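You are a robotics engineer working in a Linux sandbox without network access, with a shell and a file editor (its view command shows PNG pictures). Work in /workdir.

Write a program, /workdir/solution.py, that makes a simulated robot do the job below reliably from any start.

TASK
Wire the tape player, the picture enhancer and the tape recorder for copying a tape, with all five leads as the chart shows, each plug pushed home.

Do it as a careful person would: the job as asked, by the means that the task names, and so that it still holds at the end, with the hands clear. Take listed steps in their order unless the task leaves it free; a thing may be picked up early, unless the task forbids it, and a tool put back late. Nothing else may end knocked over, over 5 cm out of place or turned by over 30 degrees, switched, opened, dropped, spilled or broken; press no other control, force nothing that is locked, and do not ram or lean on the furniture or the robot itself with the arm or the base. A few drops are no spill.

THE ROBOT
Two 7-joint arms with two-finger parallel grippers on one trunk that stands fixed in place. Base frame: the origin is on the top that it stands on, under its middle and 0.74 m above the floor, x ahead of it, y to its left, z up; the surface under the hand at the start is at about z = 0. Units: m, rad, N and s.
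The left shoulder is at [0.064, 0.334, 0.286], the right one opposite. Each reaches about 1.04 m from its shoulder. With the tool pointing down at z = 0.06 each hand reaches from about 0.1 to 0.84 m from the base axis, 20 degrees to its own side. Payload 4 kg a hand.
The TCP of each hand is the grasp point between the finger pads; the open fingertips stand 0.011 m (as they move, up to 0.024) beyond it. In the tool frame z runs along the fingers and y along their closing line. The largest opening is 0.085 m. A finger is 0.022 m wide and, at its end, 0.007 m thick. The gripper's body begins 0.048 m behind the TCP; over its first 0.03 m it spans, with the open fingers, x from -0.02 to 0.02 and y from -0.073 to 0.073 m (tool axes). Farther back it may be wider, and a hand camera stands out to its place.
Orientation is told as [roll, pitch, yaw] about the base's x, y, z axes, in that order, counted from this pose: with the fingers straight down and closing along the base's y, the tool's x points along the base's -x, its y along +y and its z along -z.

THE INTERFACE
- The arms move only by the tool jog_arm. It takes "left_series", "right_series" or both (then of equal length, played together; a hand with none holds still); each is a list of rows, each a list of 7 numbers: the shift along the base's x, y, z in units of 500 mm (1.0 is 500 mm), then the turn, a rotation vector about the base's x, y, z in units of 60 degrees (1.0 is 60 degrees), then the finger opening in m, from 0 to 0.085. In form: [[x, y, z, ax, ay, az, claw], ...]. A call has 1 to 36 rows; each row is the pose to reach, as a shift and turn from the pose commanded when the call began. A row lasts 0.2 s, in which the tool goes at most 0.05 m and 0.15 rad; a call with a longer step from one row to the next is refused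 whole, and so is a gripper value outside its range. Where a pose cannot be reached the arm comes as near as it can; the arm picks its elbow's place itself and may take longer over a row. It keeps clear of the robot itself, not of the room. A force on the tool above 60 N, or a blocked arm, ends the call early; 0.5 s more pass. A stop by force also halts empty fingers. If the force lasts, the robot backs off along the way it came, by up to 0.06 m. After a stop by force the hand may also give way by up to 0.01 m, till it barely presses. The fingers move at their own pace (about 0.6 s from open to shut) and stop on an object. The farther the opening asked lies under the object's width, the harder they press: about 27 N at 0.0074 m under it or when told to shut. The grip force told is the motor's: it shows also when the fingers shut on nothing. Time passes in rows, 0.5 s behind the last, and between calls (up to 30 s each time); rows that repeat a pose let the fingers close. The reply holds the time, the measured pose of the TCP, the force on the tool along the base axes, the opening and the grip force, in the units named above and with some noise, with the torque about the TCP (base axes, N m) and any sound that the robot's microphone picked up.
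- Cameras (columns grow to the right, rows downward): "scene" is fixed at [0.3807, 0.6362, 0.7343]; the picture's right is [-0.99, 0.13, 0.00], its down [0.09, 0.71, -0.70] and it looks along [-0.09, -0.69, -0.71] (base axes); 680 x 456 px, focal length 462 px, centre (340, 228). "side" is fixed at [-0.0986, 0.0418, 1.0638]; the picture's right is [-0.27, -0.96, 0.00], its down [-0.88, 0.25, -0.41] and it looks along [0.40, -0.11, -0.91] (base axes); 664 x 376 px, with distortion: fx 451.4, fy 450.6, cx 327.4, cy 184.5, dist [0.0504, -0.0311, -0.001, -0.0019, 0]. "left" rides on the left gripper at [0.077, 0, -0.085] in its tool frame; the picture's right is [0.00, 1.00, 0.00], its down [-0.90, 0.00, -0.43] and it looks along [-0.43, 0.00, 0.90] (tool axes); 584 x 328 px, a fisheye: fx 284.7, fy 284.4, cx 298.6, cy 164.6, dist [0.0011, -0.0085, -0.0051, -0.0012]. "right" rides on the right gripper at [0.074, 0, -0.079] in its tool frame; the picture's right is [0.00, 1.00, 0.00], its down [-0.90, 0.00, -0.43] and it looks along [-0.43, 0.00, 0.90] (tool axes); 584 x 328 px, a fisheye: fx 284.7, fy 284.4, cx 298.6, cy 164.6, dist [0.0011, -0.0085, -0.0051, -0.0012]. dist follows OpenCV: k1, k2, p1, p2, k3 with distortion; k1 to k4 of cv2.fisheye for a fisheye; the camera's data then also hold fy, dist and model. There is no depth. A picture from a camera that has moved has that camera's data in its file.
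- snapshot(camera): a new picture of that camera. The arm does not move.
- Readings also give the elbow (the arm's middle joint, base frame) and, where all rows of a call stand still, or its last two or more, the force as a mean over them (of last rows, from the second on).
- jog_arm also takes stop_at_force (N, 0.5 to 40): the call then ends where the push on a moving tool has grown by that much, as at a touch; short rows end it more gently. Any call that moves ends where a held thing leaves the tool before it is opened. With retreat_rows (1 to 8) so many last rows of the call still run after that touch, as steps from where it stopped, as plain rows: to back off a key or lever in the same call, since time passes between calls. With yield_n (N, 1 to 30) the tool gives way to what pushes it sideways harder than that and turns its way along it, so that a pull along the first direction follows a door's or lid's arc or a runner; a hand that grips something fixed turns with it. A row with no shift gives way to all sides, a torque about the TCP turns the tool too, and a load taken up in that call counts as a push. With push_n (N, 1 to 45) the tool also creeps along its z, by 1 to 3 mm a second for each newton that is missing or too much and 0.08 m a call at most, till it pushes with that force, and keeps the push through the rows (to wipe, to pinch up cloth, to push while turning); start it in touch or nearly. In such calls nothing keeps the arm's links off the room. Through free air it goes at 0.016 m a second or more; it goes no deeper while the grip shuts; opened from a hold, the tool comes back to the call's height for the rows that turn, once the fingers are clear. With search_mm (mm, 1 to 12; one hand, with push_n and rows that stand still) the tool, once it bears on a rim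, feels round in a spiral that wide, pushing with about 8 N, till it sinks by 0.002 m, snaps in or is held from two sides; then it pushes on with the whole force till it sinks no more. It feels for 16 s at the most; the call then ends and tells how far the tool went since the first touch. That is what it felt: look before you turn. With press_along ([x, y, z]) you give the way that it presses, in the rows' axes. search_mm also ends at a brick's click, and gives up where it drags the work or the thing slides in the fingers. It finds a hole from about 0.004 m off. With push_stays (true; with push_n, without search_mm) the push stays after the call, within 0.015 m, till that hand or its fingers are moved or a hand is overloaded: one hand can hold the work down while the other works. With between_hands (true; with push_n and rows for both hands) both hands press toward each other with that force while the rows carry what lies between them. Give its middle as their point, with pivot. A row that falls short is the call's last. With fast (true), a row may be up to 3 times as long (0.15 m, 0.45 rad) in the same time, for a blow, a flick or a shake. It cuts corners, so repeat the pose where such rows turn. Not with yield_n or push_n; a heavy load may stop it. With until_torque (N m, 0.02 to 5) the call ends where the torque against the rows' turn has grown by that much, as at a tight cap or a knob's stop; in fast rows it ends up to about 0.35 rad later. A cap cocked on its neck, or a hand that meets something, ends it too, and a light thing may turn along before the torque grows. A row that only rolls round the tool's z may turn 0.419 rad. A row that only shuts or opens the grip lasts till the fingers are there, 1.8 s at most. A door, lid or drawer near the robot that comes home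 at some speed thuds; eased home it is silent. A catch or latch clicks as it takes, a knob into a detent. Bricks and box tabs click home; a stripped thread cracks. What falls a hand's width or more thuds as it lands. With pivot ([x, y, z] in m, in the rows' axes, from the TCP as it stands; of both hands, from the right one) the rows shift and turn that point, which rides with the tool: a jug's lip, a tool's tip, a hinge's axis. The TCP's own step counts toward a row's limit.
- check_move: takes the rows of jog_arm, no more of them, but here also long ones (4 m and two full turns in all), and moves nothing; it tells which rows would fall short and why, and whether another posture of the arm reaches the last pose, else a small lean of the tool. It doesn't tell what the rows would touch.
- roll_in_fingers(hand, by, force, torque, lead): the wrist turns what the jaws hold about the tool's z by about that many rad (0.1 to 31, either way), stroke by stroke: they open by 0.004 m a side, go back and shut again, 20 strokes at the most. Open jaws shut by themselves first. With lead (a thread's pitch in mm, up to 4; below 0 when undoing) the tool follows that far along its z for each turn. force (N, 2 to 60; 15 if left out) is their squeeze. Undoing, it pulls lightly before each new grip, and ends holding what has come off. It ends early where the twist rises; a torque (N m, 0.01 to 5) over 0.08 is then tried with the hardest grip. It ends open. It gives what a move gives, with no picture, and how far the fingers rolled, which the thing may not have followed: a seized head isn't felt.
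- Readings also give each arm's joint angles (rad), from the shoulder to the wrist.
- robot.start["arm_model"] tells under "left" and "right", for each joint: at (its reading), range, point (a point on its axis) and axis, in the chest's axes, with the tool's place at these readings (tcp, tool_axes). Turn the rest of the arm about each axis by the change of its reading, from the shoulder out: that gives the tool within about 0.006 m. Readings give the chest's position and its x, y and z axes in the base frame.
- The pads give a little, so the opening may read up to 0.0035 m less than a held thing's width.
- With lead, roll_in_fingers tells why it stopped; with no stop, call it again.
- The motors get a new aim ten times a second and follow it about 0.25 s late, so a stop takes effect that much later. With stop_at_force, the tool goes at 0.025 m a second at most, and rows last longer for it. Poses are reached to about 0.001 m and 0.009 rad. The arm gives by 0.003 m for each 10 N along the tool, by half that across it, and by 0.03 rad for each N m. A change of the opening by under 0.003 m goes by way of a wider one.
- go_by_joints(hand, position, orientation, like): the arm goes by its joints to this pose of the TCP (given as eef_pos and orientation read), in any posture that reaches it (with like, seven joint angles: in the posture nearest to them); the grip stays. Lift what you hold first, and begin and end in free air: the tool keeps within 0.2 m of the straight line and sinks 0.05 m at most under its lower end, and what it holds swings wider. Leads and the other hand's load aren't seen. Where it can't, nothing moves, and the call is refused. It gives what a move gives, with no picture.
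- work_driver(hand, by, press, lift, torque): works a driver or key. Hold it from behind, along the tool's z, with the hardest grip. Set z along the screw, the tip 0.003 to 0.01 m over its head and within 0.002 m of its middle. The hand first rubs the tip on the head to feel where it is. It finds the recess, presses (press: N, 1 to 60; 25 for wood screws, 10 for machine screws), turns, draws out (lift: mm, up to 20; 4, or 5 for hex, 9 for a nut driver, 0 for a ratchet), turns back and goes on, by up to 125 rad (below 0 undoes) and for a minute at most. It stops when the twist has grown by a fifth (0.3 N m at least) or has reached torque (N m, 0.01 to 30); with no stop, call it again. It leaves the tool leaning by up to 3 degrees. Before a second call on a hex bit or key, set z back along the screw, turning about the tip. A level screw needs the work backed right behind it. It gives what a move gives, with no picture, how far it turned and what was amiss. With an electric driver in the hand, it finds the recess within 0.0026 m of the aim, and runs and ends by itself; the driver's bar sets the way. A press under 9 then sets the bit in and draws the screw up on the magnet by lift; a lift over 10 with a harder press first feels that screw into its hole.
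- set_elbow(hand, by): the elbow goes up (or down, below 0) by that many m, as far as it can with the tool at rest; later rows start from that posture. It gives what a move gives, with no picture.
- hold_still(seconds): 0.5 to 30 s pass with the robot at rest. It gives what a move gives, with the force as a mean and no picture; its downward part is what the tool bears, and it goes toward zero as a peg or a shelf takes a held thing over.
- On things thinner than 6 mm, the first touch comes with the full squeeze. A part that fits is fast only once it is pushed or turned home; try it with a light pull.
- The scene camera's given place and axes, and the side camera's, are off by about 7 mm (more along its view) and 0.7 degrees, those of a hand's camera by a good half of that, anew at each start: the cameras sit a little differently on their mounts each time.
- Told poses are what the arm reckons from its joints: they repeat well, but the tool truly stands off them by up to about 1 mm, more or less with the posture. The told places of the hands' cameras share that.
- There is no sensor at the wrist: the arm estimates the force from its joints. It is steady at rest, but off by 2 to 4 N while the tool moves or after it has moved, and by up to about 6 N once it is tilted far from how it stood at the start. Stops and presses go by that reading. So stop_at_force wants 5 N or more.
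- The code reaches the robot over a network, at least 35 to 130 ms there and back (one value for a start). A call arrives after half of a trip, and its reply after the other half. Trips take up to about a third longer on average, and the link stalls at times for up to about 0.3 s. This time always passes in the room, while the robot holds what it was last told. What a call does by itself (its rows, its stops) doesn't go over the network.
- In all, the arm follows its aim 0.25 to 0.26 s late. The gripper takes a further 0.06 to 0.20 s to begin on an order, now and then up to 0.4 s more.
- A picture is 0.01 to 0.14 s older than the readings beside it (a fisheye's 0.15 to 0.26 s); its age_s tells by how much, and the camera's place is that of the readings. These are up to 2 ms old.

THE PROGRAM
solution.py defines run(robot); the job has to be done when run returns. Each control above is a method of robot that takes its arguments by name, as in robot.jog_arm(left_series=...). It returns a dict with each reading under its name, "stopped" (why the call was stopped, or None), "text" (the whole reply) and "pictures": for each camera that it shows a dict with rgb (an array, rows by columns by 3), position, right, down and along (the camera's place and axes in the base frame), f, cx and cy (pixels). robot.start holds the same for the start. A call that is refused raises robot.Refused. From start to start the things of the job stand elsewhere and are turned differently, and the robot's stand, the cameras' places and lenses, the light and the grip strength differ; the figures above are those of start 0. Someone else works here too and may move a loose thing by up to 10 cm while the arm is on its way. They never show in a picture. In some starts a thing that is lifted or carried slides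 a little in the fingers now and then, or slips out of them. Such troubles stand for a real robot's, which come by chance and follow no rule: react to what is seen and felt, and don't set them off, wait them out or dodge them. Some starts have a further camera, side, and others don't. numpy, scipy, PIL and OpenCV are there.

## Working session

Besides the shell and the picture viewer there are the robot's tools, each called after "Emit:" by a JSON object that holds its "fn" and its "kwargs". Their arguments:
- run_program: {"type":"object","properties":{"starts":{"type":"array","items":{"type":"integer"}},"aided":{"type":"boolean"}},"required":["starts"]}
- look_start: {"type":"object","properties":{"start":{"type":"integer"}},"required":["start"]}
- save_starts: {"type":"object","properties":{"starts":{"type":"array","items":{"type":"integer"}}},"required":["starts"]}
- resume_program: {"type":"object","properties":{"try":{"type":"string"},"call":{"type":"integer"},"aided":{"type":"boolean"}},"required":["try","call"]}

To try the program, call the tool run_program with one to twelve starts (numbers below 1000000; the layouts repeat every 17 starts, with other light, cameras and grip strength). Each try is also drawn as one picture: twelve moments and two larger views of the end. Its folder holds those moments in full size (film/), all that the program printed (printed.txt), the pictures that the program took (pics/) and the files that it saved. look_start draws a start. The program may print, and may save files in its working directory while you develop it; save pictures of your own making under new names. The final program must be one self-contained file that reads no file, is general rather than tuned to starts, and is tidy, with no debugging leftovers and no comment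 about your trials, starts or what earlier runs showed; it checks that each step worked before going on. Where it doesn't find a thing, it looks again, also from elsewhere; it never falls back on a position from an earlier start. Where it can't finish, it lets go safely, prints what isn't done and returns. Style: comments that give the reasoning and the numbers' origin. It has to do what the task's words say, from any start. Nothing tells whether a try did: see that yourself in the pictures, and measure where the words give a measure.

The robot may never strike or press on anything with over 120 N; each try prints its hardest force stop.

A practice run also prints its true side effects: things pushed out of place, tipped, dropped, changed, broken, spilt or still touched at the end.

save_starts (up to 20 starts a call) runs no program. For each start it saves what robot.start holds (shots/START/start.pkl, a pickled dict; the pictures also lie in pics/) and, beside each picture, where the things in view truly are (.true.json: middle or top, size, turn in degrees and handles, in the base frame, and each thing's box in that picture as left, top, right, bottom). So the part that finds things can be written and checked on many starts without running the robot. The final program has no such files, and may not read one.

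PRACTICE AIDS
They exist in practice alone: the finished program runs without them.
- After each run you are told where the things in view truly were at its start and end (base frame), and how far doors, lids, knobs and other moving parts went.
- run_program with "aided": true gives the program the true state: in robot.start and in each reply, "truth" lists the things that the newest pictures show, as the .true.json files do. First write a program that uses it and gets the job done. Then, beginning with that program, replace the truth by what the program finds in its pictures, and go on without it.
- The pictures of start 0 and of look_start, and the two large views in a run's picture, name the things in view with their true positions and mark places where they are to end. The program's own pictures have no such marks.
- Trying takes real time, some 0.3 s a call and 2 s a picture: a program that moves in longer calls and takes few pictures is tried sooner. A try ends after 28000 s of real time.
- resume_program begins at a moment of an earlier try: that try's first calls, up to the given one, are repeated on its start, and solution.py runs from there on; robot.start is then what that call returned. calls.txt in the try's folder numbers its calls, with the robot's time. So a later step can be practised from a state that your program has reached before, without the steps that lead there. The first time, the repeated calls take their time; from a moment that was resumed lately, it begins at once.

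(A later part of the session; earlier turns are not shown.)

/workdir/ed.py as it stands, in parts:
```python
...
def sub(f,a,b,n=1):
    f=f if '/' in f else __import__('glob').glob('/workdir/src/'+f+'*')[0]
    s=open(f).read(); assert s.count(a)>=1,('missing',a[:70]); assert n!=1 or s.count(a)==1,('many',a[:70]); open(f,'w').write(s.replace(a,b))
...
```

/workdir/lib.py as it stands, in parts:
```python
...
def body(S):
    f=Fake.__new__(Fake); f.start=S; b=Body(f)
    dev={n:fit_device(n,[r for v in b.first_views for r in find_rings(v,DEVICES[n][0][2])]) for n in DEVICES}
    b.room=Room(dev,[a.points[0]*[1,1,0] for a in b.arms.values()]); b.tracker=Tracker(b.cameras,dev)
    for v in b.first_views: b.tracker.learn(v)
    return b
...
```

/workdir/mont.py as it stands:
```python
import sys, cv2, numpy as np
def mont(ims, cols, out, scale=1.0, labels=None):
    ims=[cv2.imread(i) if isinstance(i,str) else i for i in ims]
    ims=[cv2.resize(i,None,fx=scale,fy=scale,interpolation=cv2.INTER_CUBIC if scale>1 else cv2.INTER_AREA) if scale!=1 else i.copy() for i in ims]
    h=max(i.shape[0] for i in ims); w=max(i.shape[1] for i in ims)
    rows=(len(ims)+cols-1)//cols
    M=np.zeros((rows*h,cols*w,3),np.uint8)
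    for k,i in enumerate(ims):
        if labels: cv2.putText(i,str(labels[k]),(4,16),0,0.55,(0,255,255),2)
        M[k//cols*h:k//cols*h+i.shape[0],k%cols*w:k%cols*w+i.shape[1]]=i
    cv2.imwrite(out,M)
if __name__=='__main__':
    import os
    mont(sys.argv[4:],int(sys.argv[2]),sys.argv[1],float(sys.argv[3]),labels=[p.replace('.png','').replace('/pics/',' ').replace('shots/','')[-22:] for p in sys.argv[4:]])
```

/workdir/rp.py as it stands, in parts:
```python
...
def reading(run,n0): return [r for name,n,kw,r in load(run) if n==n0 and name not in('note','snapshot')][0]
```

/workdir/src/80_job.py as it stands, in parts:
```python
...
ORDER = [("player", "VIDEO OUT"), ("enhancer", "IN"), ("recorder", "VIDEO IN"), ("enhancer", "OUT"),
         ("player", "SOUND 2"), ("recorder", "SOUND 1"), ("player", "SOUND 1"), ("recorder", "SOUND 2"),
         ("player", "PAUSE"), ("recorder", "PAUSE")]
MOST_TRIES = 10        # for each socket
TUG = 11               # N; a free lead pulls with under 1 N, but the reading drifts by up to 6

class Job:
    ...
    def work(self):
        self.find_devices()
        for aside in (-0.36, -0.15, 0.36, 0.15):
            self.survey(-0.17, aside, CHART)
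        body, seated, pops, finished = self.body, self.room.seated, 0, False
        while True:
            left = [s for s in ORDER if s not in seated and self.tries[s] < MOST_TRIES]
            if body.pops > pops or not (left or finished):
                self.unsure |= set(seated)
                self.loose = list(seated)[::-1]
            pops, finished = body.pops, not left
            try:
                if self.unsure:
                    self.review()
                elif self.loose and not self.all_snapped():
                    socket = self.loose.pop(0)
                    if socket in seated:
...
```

```bash
cd /workdir && cat src/50_leads.py; cat mk.sh; cat exp/dev.py exp/lim.py exp/first.py
```

```text
# ---------------------------------------------------------------------------------------------
# Plugs and cables
# ---------------------------------------------------------------------------------------------

LEAST_MATCH = 0.3      # a plug in plain view reaches 0.5 to 0.85, rings and print under 0.25


@dataclass
class Plug:
    colour: str
    centre: np.ndarray    # of the barrel
    axis: np.ndarray      # toward the pin
    match: float = 0.0

    def point(self, behind):
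        """The point on the axis that lies so far behind the barrel's face."""
        return self.centre + np.multiply.outer(BARREL_LENGTH / 2 - np.asarray(behind), self.axis)


def plug_outline():
    """Points on a plug's outline: how far along the axis and across it each lies, how far a
    round end bulges there when seen head on, and the outward direction (along, across).
    With them, how each point counts toward one of the outline's five sides."""
    half, radius, points = BARREL_LENGTH / 2, BARREL_RADIUS, []
    for side, sign in enumerate((-1, 1)):
        points += [(a, sign * radius, 0, 0, sign, side) for a in np.linspace(-0.011, 0.011, 7)]
        points += [(-half - a, sign * r, 0, 0, sign, 2 + side)
                   for a, r in ((0.004, 0.0042), (0.007, 0.0038), (0.010, 0.0034))]
        points += [(-half, sign * 0.0058, -0.003, -0.92, sign * 0.4, 2 + side)]
        points += [(half, sign * b, np.sqrt(radius ** 2 - b * b), 0.97, sign * 0.25, 4)
                   for b in (0.003, 0.0038, 0.0046)]
    *points, side = np.array(points).T
    shares = side[:, None] == np.arange(5)
    return points, shares / shares.sum(0)


OUTLINE, OUTLINE_SHARES = plug_outline()


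def plug_match(views, colour, centres, axes, reach):
    """How well plugs at these places explain the pictures: the fall of the lead's colour from
    `reach` inside the outline to as far outside. The root makes every side count."""
    along, across, bulge, out_along, out_across = OUTLINE
    total = 0
    for view in views:
        sight = unit(centres - view.eye)
        side = unit(np.cross(axes, sight))
        ahead, head_on = np.cross(sight, side), np.abs((axes * sight).sum(1, keepdims=True))
        edge = (centres[:, None] + axes[:, None] * along[:, None] + side[:, None] * across[:, None]
                + (ahead * head_on)[:, None] * bulge[:, None])
        out = reach * (ahead[:, None] * out_along[:, None] + side[:, None] * out_across[:, None])
        fall = view.like(colour, edge - out) - view.like(colour, edge + out)
        total = total + np.sqrt(np.maximum(np.minimum(fall, 0.9) @ OUTLINE_SHARES, 0)).mean(1)
    return (total / len(views)) ** 2


def refine_plug(views, plug, lying=False):
    """Fits a plug to the pictures by a narrowing random search; a lying one keeps its height."""
    random, centre, axis = np.random.default_rng(0), plug.centre, plug.axis
    free = np.array([1, 1, 0 if lying else 1])
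    for spread in np.geomspace(1, 0.06, 12):
        centres = centre + 0.0025 * spread * random.normal(size=(120, 3)) * free
        axes = unit(axis + 0.18 * spread * random.normal(size=(120, 3)) * free)
        centres[0], axes[0] = centre, axis
        match = plug_match(views, plug.colour, centres, axes, 0.001 + 0.002 * spread)
        best = np.argsort(-match)[:6]
        centre, axis = centres[best].mean(0), unit(axes[best].mean(0))
    plug = Plug(plug.colour, centre, axis)
    # Rings and print can make up a part of the outline, but do not fill its whole length.
    filled = np.mean([np.percentile(view.like(plug.colour, plug.point(np.linspace(0.002, 0.042, 21))), 25)
                      for view in views])
    plug.match = min(plug_match(views, plug.colour, centre[None], axis[None], 0.0028)[0], 1.2 * filled)
    return plug


def doubt(plug, room):
    """What comes off a free plug's match for where it is. Up on the devices, rings and arching
    cables mimic a plug to a match of 0.4, and print mimics a white one to 0.5."""
    if any(segment_distance(plug.centre, foot, foot + 0.06 * EZ) < 0.018 for foot in map(room.socket, room.seated)):
        return 1.0
    return (plug.centre[2] > 0.035) * (0.22 if plug.colour == "white" else 0.12)


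def best_fits(views, guesses, room, lying=False):
    guesses = sorted(guesses, key=lambda guess: doubt(guess, room) - guess.match)[:8]
    plugs = [refine_plug(views, guess, lying) for guess in guesses]
    return [replace(plug, match=plug.match - doubt(plug, room)) for plug in plugs]


def surface(room, low, high, cell, above):
    """A grid of points just above the table and the devices' tops."""
    x, y = np.mgrid[low[0]:high[0]:cell, low[1]:high[1]:cell]
    points = np.stack([x, y, np.zeros_like(x)], -1)
    points[..., 2] = room.support(points) + above
    return points


def thick_spots(view, colour, room, low, high, count):
    """Places where the lead's colour is thicker than a cable and thinner than a ring."""
    points = surface(room, low, high, 0.0015, BARREL_RADIUS)
    pixels = view.project(points)
    top = sample(view.maps[colour], pixels)
    thin, wide = (cv2.morphologyEx(top, cv2.MORPH_OPEN, cv2.getStructuringElement(cv2.MORPH_ELLIPSE, (n, n)))
                  for n in (5, 15))
    thick = cv2.GaussianBlur((thin - wide) * sample(view.free, pixels), (0, 0), 3.5)
    peaks = (thick > 0.06) & (thick == ndimage.maximum_filter(thick, 11))
    spots = points[peaks][np.argsort(-thick[peaks])]
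    spots = spots[~room.hides(view.eye, spots)]
    on_table = spots[:, 2] < 0.02   # the print on the devices must not crowd these out
    return np.r_[spots[on_table][:count], spots[~on_table][:count]]


def spot_plugs(view, colour, room):
    """What may be free plugs in one picture, taken to lie flat."""
    axes = np.repeat(level(np.arange(0, 2 * np.pi, np.pi / 12)), 3, 0)
    slides = np.tile([-0.005, 0, 0.005], 24)[:, None] * axes
    plugs = []
    for spot in thick_spots(view, colour, room, *room.table, 25):
        match = plug_match([view], colour, spot + slides, axes, 0.003)
        plugs.append(Plug(colour, spot + slides[match.argmax()], axes[match.argmax()], match.max()))
    return [plug for plug in best_fits([view], plugs, room, lying=True) if plug.match > 0.6 * LEAST_MATCH
            and not room.behind_seated_plug(view.eye, plug.centre, colour)]


def locate_plug(views, colour, near, room):
    """The best free plug near a place, in any attitude, from two or more pictures; or None.
    Each thick spot of a picture is followed up its ray to where the others show it too."""
    directions = unit(np.random.default_rng(0).normal(size=(300, 3)))
    blurred = [cv2.GaussianBlur(view.maps[colour], (0, 0), 5) for view in views]
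    guesses = []
    for view in views:
        for spot in thick_spots(view, colour, room, near - 0.09, near + 0.09, 4):
            ray = spot + unit(view.eye - spot) * np.arange(-0.08, 0.13, 0.003)[:, None]
            ray = ray[room.work(ray) > 0.003]
            if not len(ray):
                continue
            agreed = np.prod([sample(image, v.project(ray)) for image, v in zip(blurred, views)], 0)
            centres = ray[agreed.argmax()] + 0.001 * directions
            match = plug_match(views, colour, centres, directions, 0.003)
            best = directions[match.argmax()]
            # Which end is which shows only in a close fit.
            guesses += [Plug(colour, centres[match.argmax()], way * best, match.max()) for way in (1, -1)]
    plugs = [plug for plug in best_fits(views, guesses, room)
             if plug.match > LEAST_MATCH and room.work(plug.centre) > 0.002]
    return max(plugs, key=lambda p: p.match - 2 * norm(p.centre - near), default=None)


def settled(plug, room):
    """The plug as lying flat, if it is within the fit's errors of that."""
    height = room.support(plug.centre) + BARREL_RADIUS
    if abs(plug.axis[2]) < 0.05 and plug.centre[2] < height + 0.0025:
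        return Plug(plug.colour, np.r_[plug.centre[:2], height], unit(plug.axis * [1, 1, 0]), plug.match)
    # Tilted, it lies no lower than on an edge of its barrel.
    height += BARREL_LENGTH / 2 * abs(plug.axis[2]) - BARREL_RADIUS * (1 - norm(plug.axis[:2]))
    return Plug(plug.colour, np.r_[plug.centre[:2], max(plug.centre[2], height)], plug.axis, plug.match)


CABLE_STEP = 0.006


def trace_cable(views, plug, room):
    """Points along the cable from the plug on, up to 0.2 m, as far as two pictures show it.
    Many ways are followed at once, so that one gets past a crossing."""
    random = np.random.default_rng(0)
    ways, merits = plug.point([PLUG_LENGTH - CABLE_STEP, PLUG_LENGTH])[None], np.zeros((1, 2))
    for _ in range(34):
        ways, merits = (np.repeat(a, 1500 // len(a), 0) for a in (ways, merits))
        before = unit(ways[:, -1] - ways[:, -2])
        points = ways[:, -1] + CABLE_STEP * unit(before + 0.25 * random.normal(size=before.shape))
        points[:, 2] = np.maximum(points[:, 2], room.support(points) + CABLE_RADIUS)
        shown = np.array([view.shows(points) & ~room.hides(view.eye, points) for view in views])
        like = np.where(shown, [view.like(plug.colour, points) for view in views], 1).min(0)
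        bend = norm((points - ways[:, -1]) / CABLE_STEP - before)
        gain = like * (shown.sum(0) >= 2) - 0.4 - 0.8 * bend ** 2 - 0.5 * points[:, 2]
        order = np.argsort(-(merits[:, -1] + gain))
        best = order[np.sort(np.unique(np.round(points[order] / 0.0015), axis=0, return_index=True)[1])[:50]]
        ways = np.concatenate([ways, points[:, None]], 1)[best]
        merits = np.c_[merits, merits[:, -1] + gain][best]
    return ways[0, 1:max(1, merits[0].argmax()) + 1]


class Ground:
    """What else lies on the table and on the devices round a plug."""

    CELL = 0.0015

    def __init__(self, views, plug, room):
        self.points = surface(room, plug.centre - 0.27, plug.centre + 0.27, self.CELL, CABLE_RADIUS)
        on_table = self.points[..., 2] < 0.01
        taken, known = np.ones_like(on_table), np.zeros_like(on_table)
        for view in views:
            pixels = view.project(self.points)
            shown = (sample(view.free, pixels) > 0.5) & ~room.hides(view.eye, self.points)
            # At a lead's edges its colour and the table's mix into those of other leads.
            apart = cv2.dilate(view.maps[plug.colour], np.ones((5, 5))) < 0.6
            tops = {colour: sample(like * (apart | (like > 0.7)), pixels) for colour, like in view.maps.items()}
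            # Glare is white too, but wider than a plug; so is the print on the devices.
            tops["white"] = on_table * cv2.morphologyEx(tops["white"], cv2.MORPH_TOPHAT, np.ones((13, 13)))
            del tops[plug.colour]
            taken &= (np.maximum.reduce(list(tops.values())) > 0.4) | ~shown
            known |= shown
        sockets = np.any([norm(self.points - room.socket(socket)) < RING_RADIUS + 0.002
                          for pair in CHART.values() for socket in pair], 0)
        rims = on_table != ndimage.minimum_filter(on_table, 3)
        self.free = ndimage.distance_transform_edt(~(taken | sockets | rims)) * self.CELL

        # The other leads as balls: what is wide is as high. One that lies across the plug
        # slopes down from its top.
        leads = taken & known & ~sockets
        radii = np.clip(ndimage.distance_transform_edt(leads)[leads] * self.CELL - 0.0005, 0.0015, BARREL_RADIUS)
        centres = self.points[leads] + np.outer(np.maximum(radii - CABLE_RADIUS, 0), EZ)
        across = centres[segment_distance(centres[:, :2], *plug.point([0.002, 0.03])[:, :2]) < 0.003]
        if len(across) > 2:
            centres[:, 2] += np.maximum(0.013 - 0.3 * cKDTree(across).query(centres)[0], 0)
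        self.leads = np.r_[np.c_[centres, radii], [[0, 0, -1, 0]]]
        self.tree = cKDTree(self.leads[:, :3])

    def distance(self, points):
        """Distance from the other leads."""
        distance, index = self.tree.query(points)
        return distance - self.leads[index, 3]

    def freedom(self, points):
        """How far round each point the surface is flat, empty and seen to be so."""
        cells = (points[..., :2] - self.points[0, 0, :2]) / self.CELL
        return sample(self.free.astype(np.float32), cells[..., ::-1])
#!/bin/bash
# mk.sh [exp files]: concatenates the sources (and development extras) into solution.py
cd /workdir; cat src/*.py "$@" > solution.py; python3 -m py_compile solution.py; date


# ======================= development harness (not part of the program) =======================
import pickle, time, traceback, builtins
np.set_printoptions(precision=4,suppress=True,linewidth=170)
LOG=None; SPY=None
def print(*a):
    builtins.print(*a,file=LOG,flush=True)
class Spy:
    def __init__(s,robot):
        s.r=robot; s.Refused=robot.Refused; s.start=dict(robot.start); s.n=0; s.last=s.start; s.f=open('log.pkl','wb'); s.verbose=False; s.tag=''; s.truth=[]; s.t0=time.time()
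        pickle.dump(('start',0,{},s.start),s.f)
    def note(s,kind,**kw): pickle.dump(('note',s.n,kind,kw),s.f); s.f.flush()
    def __getattr__(s,name):
        def call(**kw):
            if time.time()-s.t0>LIMIT: raise TimeoutError()
            r=getattr(s.r,name)(**kw); s.n+=1
            if name=='snapshot':
                r['tag']=s.tag; s.truth=r.get('truth',[]); r['seated']=dict(s.job.room.seated) if s.job.room else {}
            elif name!='check_move':
                s.last=r
                h=kw.get('hand') or ('left' if 'left_series' in kw else 'right')
                extra=[l for l in r['text'].split('\n') if not any(k in l for k in ('chest','allow a turn','time:','left_','right_','so far'))]
                extra=[re.sub(r'stopped in row (\d+) .*the force on the tool changed by as much as was asked.*',r'TOUCH r\1',l) for l in extra]
                print('   ' if extra else '      ','#%d %.1f'%(s.n,r['time']),s.tag,name[:3],h,r[h+'_eef_pos'],'F',r.get(h+'_mean force',r[h+'_wrist_force']),'gap',r[h+'_finger_gap'],*extra)
            pickle.dump((name,s.n,kw,r if name=='snapshot' else {k:v for k,v in r.items() if k!='pictures'}),s.f); s.f.flush()
            return r
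        return call
def desc(c): return 'none' if c is None else '%s roll %d lean %d skew %d rev %d st %.3f side %d to %s cost %.2f'%(c.hand,round(np.degrees(c.grasp.kind[1])),round(np.degrees(c.grasp.kind[2])),round(np.degrees(c.grasp.kind[3])),c.grasp.kind[4],c.grasp.station,round(np.degrees(heading(c.end[:3,2]+c.end[:3,0]))),c.end[:3,3].round(3),c.cost)
def hook(cls,name,before=None,after=None):
    old=getattr(cls,name)
    def new(self,*a,**k):
        tag=SPY.tag; SPY.tag=name
        try:
            if before: before(self,*a,**k)
            r=old(self,*a,**k)
            if after: after(self,r,*a,**k)
            return r
        finally: SPY.tag=tag
    setattr(cls,name,new)
def found(job,r,socket):
    p=r[0]; T=[t for t in SPY.truth if t['name']==p.colour+' plug']; t=min(T,key=lambda t:norm(t['centre']-p.centre),default=None)
    print(' PLUG #%d'%SPY.n,p.centre,'head %d tilt %d match %.2f'%(np.degrees(heading(p.axis)),np.degrees(np.arcsin(p.axis[2])),p.match),*(['err',((p.centre-t['centre'])*1000).round(1),'yaw',t['yaw'],'tilt',t.get('tilt')] if t else []))
    SPY.note('plug',socket=socket,plug=vars(p),seated=dict(job.room.seated),tries=job.tries[socket])
for n in ('survey','close_views','review','get_ready','take','push_home','lay_back'): hook(Job,n)
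hook(Job,'close_views',lambda j,g:(print('  guess #%d'%SPY.n,g.colour,g.centre,'head %d match %.2f'%(np.degrees(heading(g.axis)),g.match)),SPY.note('guess',plug=dict(vars(g)))))
hook(Job,'find_plug',None,found)
hook(Job,'advance',lambda j,s:print('== #%d t%.0f'%(SPY.n,SPY.last['time']),LEAD_OF[s],s,j.tries[s]))
hook(Job,'carry_out',lambda j,c,p,s=None:print(' SEAT' if s else ' SHIFT',desc(c)))
hook(Job,'review',lambda j:print(' REVIEW #%d'%SPY.n,min(j.unsure)[0]),lambda j,r:print('  seated',len(j.room.seated),'snaps',j.body.snaps,'pops',j.body.pops))
hook(Job,'free',lambda j,p,b,q,c:print(' FREE',desc(c),'brace',b[2][:3,3]))
hook(Job,'press',lambda j,s:print(' PRESS #%d'%SPY.n,s))
hook(Job,'work',lambda j:setattr(SPY,'job',j))
real_run=run
def run(robot):
    global LOG,SPY
    LOG=open('log.txt','w'); SPY=Spy(robot)
    try: real_run(SPY)
    except Exception: print(traceback.format_exc()); builtins.print(traceback.format_exc()[-200:])
    builtins.print('seated',len(SPY.job.room.seated),'tries',list(SPY.job.tries.values()),'wall %.0f'%(time.time()-SPY.t0))
LIMIT=900

def _first(job):
    n=[k for k in range(17) if np.allclose(pickle.load(open(f'/workdir/shots/{k}/start.pkl','rb'))['pictures']['scene']['position'],SPY.start['pictures']['scene']['position'])]
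    col='white' if n and n[0] in (13,16) else 'green'
    ORDER[:]=[s for s in ORDER if LEAD_OF[s]==col]
hook(Job,'work',_first)
```

```bash
cd /workdir && cat exp/e6.py; cat rp.py; cat ed.py; cat sm.py; cat lib.py; ls runs | tail -30
```

```text
def work(self):
    SPY.job=self; b=self.body; self.find_devices(); room=self.room
    S=SPY.start; n=[k for k in range(20) if np.allclose(pickle.load(open(f'/workdir/shots/{k}/start.pkl','rb'))['pictures']['scene']['position'],S['pictures']['scene']['position'])]
    n=n[0] if n else (34 if room.devices['player'].place[0]<0.45 else 33); print('START',n)
    col,dev,g,way={0:('green','recorder',([0.272,-0.182],102),[(0.21,-0.26,150),(0.20,-0.36,180),(0.21,-0.5,200),(0.21,-0.58,200)]),
      17:('green','recorder',([0.374,-0.51],-70),[(0.33,-0.515,-110),(0.23,-0.50,-150),(0.21,-0.42,-180),(0.21,-0.25,-200)]),
      34:('green','recorder',([0.272,-0.182],102),[(0.22,0.0,102)]),
      16:('white','player',([0.448,0.45],85),[(0.35,0.42,130),(0.25,0.36,160),(0.22,0.22,180),(0.22,0.0,200)]),
      33:('white','player',([0.448,0.45],85),[(0.35,0.47,120),(0.2,0.56,130)]),
      13:('white','recorder',([0.423,-0.426],-75),[(0.3,-0.46,-100),(0.25,-0.46,-100)]),
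      3:('green','recorder',([0.451,-0.544],-75),[(0.33,-0.56,-100),(0.27,-0.54,-100)])}[n]
    self.survey(-0.17,np.sign(g[0][1])*0.3,[]); self.survey(-0.17,np.sign(g[0][1])*0.15,[])
    guess=Plug(col,np.r_[g[0],0.0065],level(np.radians(g[1])))
    views=self.close_views(guess); plug=settled(locate_plug(views,col,guess.centre,room),room)
    pl=Planner(b,plug,trace_cable(views,plug,room),Ground(views,plug,room),0)
    G=pl.grasps([(0.01,plug.point(0.01),plug.axis)],(0,-25,25),(0,),(False,True)); best=None
    for gr in G:
        near=shifted(gr.tool,0.025*EZ); W=[aligned([x,y,0.0115],level(np.radians(a)),EZ)@gr.hold for x,y,a in way]
        for h,arm in b.arms.items():
            c=Carry(gr,None,0,[b.aloft(near),near,gr.tool],[shifted(gr.tool,0.005*EZ)]+W,[W[-1],b.aloft(W[-1])],h)
            q=arm.postures([c.way_in[0]])[1]
            if len(q):
                sp=b.rehearse(h,q,[c.path]*len(q),PARKED); c.posture=q[sp.argmax()]
                m=min(sp.max(),b.clearance(c.path,hand_balls(0.013))[0].min()*3)
                if best is None or m>best[0]: best=m,c
    print('best',best[0],best[1].hand,best[1].grasp.kind); c=best[1]; h=c.hand
    b.park(OTHER[h]); b.reach(h,c.posture); b.opening[h]=c.grasp.gap; b.move(h,*c.way_in[:2]); b.move(h,c.way_in[2],step=0.004,stop_at_force=9); b.grip(h,0); f0=b.force(h)
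    P=steps_through([b.tool(h)]+c.way,0.012,0.1)
    for i,p in enumerate(P):
        b.jog(h,[p]); F=b.force(h)-f0; o=''
        if i%4==0 or i==len(P)-1:
            T=SPY.snapshot(camera='scene')['truth']+SPY.snapshot(camera=h)['truth']; o=[(t['centre'],t['yaw']) for t in T if t['name'].endswith(dev)][:1]
        print('P',i,b.tool(h)[:2,3].round(3),'F %.0f'%norm(F),b.gap(h),o)
    b.grip(h,0.024); b.jog(h,steps_through([b.tool(h),b.aloft(b.tool(h))])); self.survey(-0.17,np.sign(g[0][1])*0.27,[])
    print('P end',[(t['centre'],t['yaw']) for t in SPY.truth if t['name'].endswith(dev)],room.devices[dev].place)
Job.work=work
from lib import *
def at(run,n0):
    """the planner as it stood at the plug note n0"""
    V=[]
    for n,b,v,r in replay(run,upto=n0):
        if isinstance(v,View): V=V[-1:]+[v]
        elif v=='plug' and n==n0:
            p=Plug(**r['plug']); b.room.seated=r['seated']
            return b,Planner(b,p,trace_cable(V,p,b.room),Ground(V,p,b.room),0),r['socket'],V
def parts(b,hand,q,other):
    c,r=b.shape(hand,q); L,C=len(Arm.LINKS),Arm.COLUMN; rv,_=b.shape(OTHER[hand],other[None])
    bt=norm(c[:,C:,None]-rv[0])-r[C:,None]-r; own=norm(c[:,L-2:,None]-c[:,None,:C+2])-r[L-2:,None]-r[:C+2]
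    for d in (bt,own): d[:,-len(HAND_HULL):,:3]+=.03
    return dict(furn=(b.room.furniture(c[:,C:])-r[C:]).min()-.018,work=(b.room.work(c[:,C:L])-r[C:L]).min()-.008,other=bt.min()-.025,own=own.min()-.02,slack=.2*(b.arms[hand].slack(q).min()-.1),head=b.headroom(b.arms[hand].forward(q)[2]).min())
def fmt(d): return {k:round(float(v),3) for k,v in d.items()}
def reading(run,n0): return [r for name,n,kw,r in load(run) if n==n0 and name not in('note','snapshot')][0]
import re
def sub(f,a,b,n=1):
    f=f if '/' in f else __import__('glob').glob('/workdir/src/'+f+'*')[0]
    s=open(f).read(); assert s.count(a)>=1,('missing',a[:70]); assert n!=1 or s.count(a)==1,('many',a[:70]); open(f,'w').write(s.replace(a,b))
def between(f,a,b,new):
    """replaces from a up to (not including) b"""
    f=f if '/' in f else __import__('glob').glob('/workdir/src/'+f+'*')[0]
    s=open(f).read(); i=s.index(a); j=len(s) if b is None else s.index(b,i+1); open(f,'w').write(s[:i]+new+s[j:])
import sys,re,glob
# sm.py run start[:upto] ...: one line for each try that wasn't a plain first-go seating
for a in sys.argv[2:] or sorted((d.split('start')[1] for d in glob.glob('runs/%03d_*'%int(sys.argv[1]))),key=int):
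    s,_,up=a.partition(':'); T=open('runs/%03d_start%s/log.txt'%(int(sys.argv[1]),s)).read(); print('START',s)
    for blk in T.split('\n== ')[1:]:
        h=blk.split('\n')[0]; n=int(h.split()[0][1:])
        if up and n>int(up): break
        o=['#%d'%n,h.split()[2],re.search(r"\('(\w)",h)[1]+h.split()[-1]]
        m=re.search(r'PLUG #\d+ \[(.*?)\] head (\S+) tilt (\S+) match (\S+)',blk)
        if m: o.append('(%s) h%s t%s'%(' '.join('%.0f'%(float(x)*1000) for x in m[1].split()),m[2],m[3]))
        g=blk.count('  guess')
        if g>2: o.append('g%d'%g)
        for m in re.finditer(r'(SEAT|SHIFT|FREE) (\w)\w* roll (\S+) lean (\S+) skew (\S+) rev (\S+) st 0.(\S+) side (\S+) to \[(.*?)\] cost (\S+)',blk):
            o.append('%s %s r%s l%s k%s'%m.groups()[:5]+(' st%d>(%s)'%(int(m[7]),' '.join('%.0f'%(float(x)*1000) for x in m[9].split())) if m[1]!='SEAT' else '')+' s%s c%.1f'%(m[8],float(m[10])))
        sb=re.findall(r'^Setback: (.*)',blk,re.M); o+=['!'+re.sub(r'the |, do not.*','',x)[:28] for x in sb]
        if re.search('heard:.*pop',blk): o.append('POP')
        if ' PRESS' in blk: o.append('PRESS%d'%blk.count(' PRESS'))
        if sb or 'SHIFT' in blk or 'FREE' in blk or 'POP' in o or g>2: print(' ',*o)
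import glob,pickle,time,sys,json
for f in sorted(glob.glob('/workdir/src/*.py')): exec(compile(open(f).read(),f,'exec'))
np.set_printoptions(precision=4,suppress=True,linewidth=170)
from mont import mont
def start(s): return pickle.load(open(f'/workdir/shots/{s}/start.pkl','rb'))
def load(run):
    d=sorted(glob.glob('/workdir/runs/%03d_*'%run))[0] if isinstance(run,int) else '/workdir/runs/%03d_start%s'%(int(run.split('.')[0]),run.split('.')[1])
    out=[]
    with open(d+'/log.pkl','rb') as f:
        while True:
            try: out.append(pickle.load(f))
            except Exception: break
    return out
def snaps(run): return {n:(kw['camera'],r['pictures'][kw['camera']],r) for name,n,kw,r in load(run) if name=='snapshot'}
def bgr(p): return np.ascontiguousarray((p['rgb'] if isinstance(p,dict) else p)[...,::-1]).astype(np.uint8)
def truth(n):
    T={}
    for f in glob.glob(f'/workdir/shots/{n}/pics/*.true.json'):
        for t in json.load(open(f))['things']: T[(t['name'],tuple(t['centre']))]=t
    return list(T.values())
class Fake:
    def __init__(s,n): s.start=start(n)
def body(S):
    f=Fake.__new__(Fake); f.start=S; b=Body(f)
    dev={n:fit_device(n,[r for v in b.first_views for r in find_rings(v,DEVICES[n][0][2])]) for n in DEVICES}
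    b.room=Room(dev,[a.points[0]*[1,1,0] for a in b.arms.values()]); b.tracker=Tracker(b.cameras,dev)
    for v in b.first_views: b.tracker.learn(v)
    return b
def replay(run,b=None,upto=10**9):
    """yields (n, body, view, reply) for each hand picture of a run, and (n, body, kind, data) for notes"""
    L=load(run); b=b or body(L[0][3])
    for name,n,kw,r in L[1:]:
        if n>upto: break
        if name=='snapshot':
            h=kw['camera']
            if h in HANDS:
                b.room.seated=dict(r.get('seated',{}))
                v=View(r['pictures'][h],b.cameras[h],b.in_view(h)); v.n=n; v.truth=r.get('truth',[]); v.tag=r.get('tag'); b.tracker.learn(v); yield n,b,v,r
        elif name=='note': yield n,b,kw,r
        elif name!='check_move': b.reading=r
def crop(im,v,p,z,w=110,h=None):
    c=(v.project(p)+.5)*z-.5; return cv2.getRectSubPix(im,(int(w*z),int((h or w)*z)),(float(c[0]),float(c[1])))
def draw(im,v,p,col=(255,255,0),z=1):
    s=unit(np.cross(p.axis,p.centre-v.eye)); prof=[(-0.01,0),(0,0),(0,.0065),(.026,.0065),(.026,.0046),(.038,.0032)]
    P=[p.point(a)+s*r for a,r in prof]+[p.point(a)-s*r for a,r in prof[::-1]]
    cv2.polylines(im,[(((v.project(np.array(P))+.5)*z-.5)*16).astype(np.int32)],True,col,1,cv2.LINE_AA,4)
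def pic(v,z=1): return cv2.resize(bgr(np.clip(v.rgb,0,255)),None,fx=z,fy=z,interpolation=cv2.INTER_CUBIC)
008_start4
008_start7
009_start0
009_start13
009_start16
009_start17
009_start3
009_start33
009_start34
010_start0
010_start16
010_start17
010_start33
010_start34
011_start1
011_start10
011_start11
011_start12
011_start2
011_start3
011_start4
011_start5
011_start6
011_start7
011_start8
011_start9
012_start0
012_start13
012_start16
012_start3
```

```bash
cd /workdir && python3 - <<'E'
from ed import *
sub('80','''MOST_TRIES = 10        # for each socket
''','''MOST_TRIES = 14        # for each socket
MOST_TIME = 5000       # s; a job without mishaps takes about 600
''')
sub('80','''            left = [s for s in ORDER if s not in seated and self.tries[s] < MOST_TRIES]
''','''            left = [s for s in ORDER if s not in seated and self.tries[s] < MOST_TRIES
                    and body.reading["time"] < MOST_TIME]
''')
E
echo "LIMIT=2700" > exp/lim.py; ./mk.sh exp/dev.py exp/lim.py
```

```text
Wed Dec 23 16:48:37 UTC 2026
```

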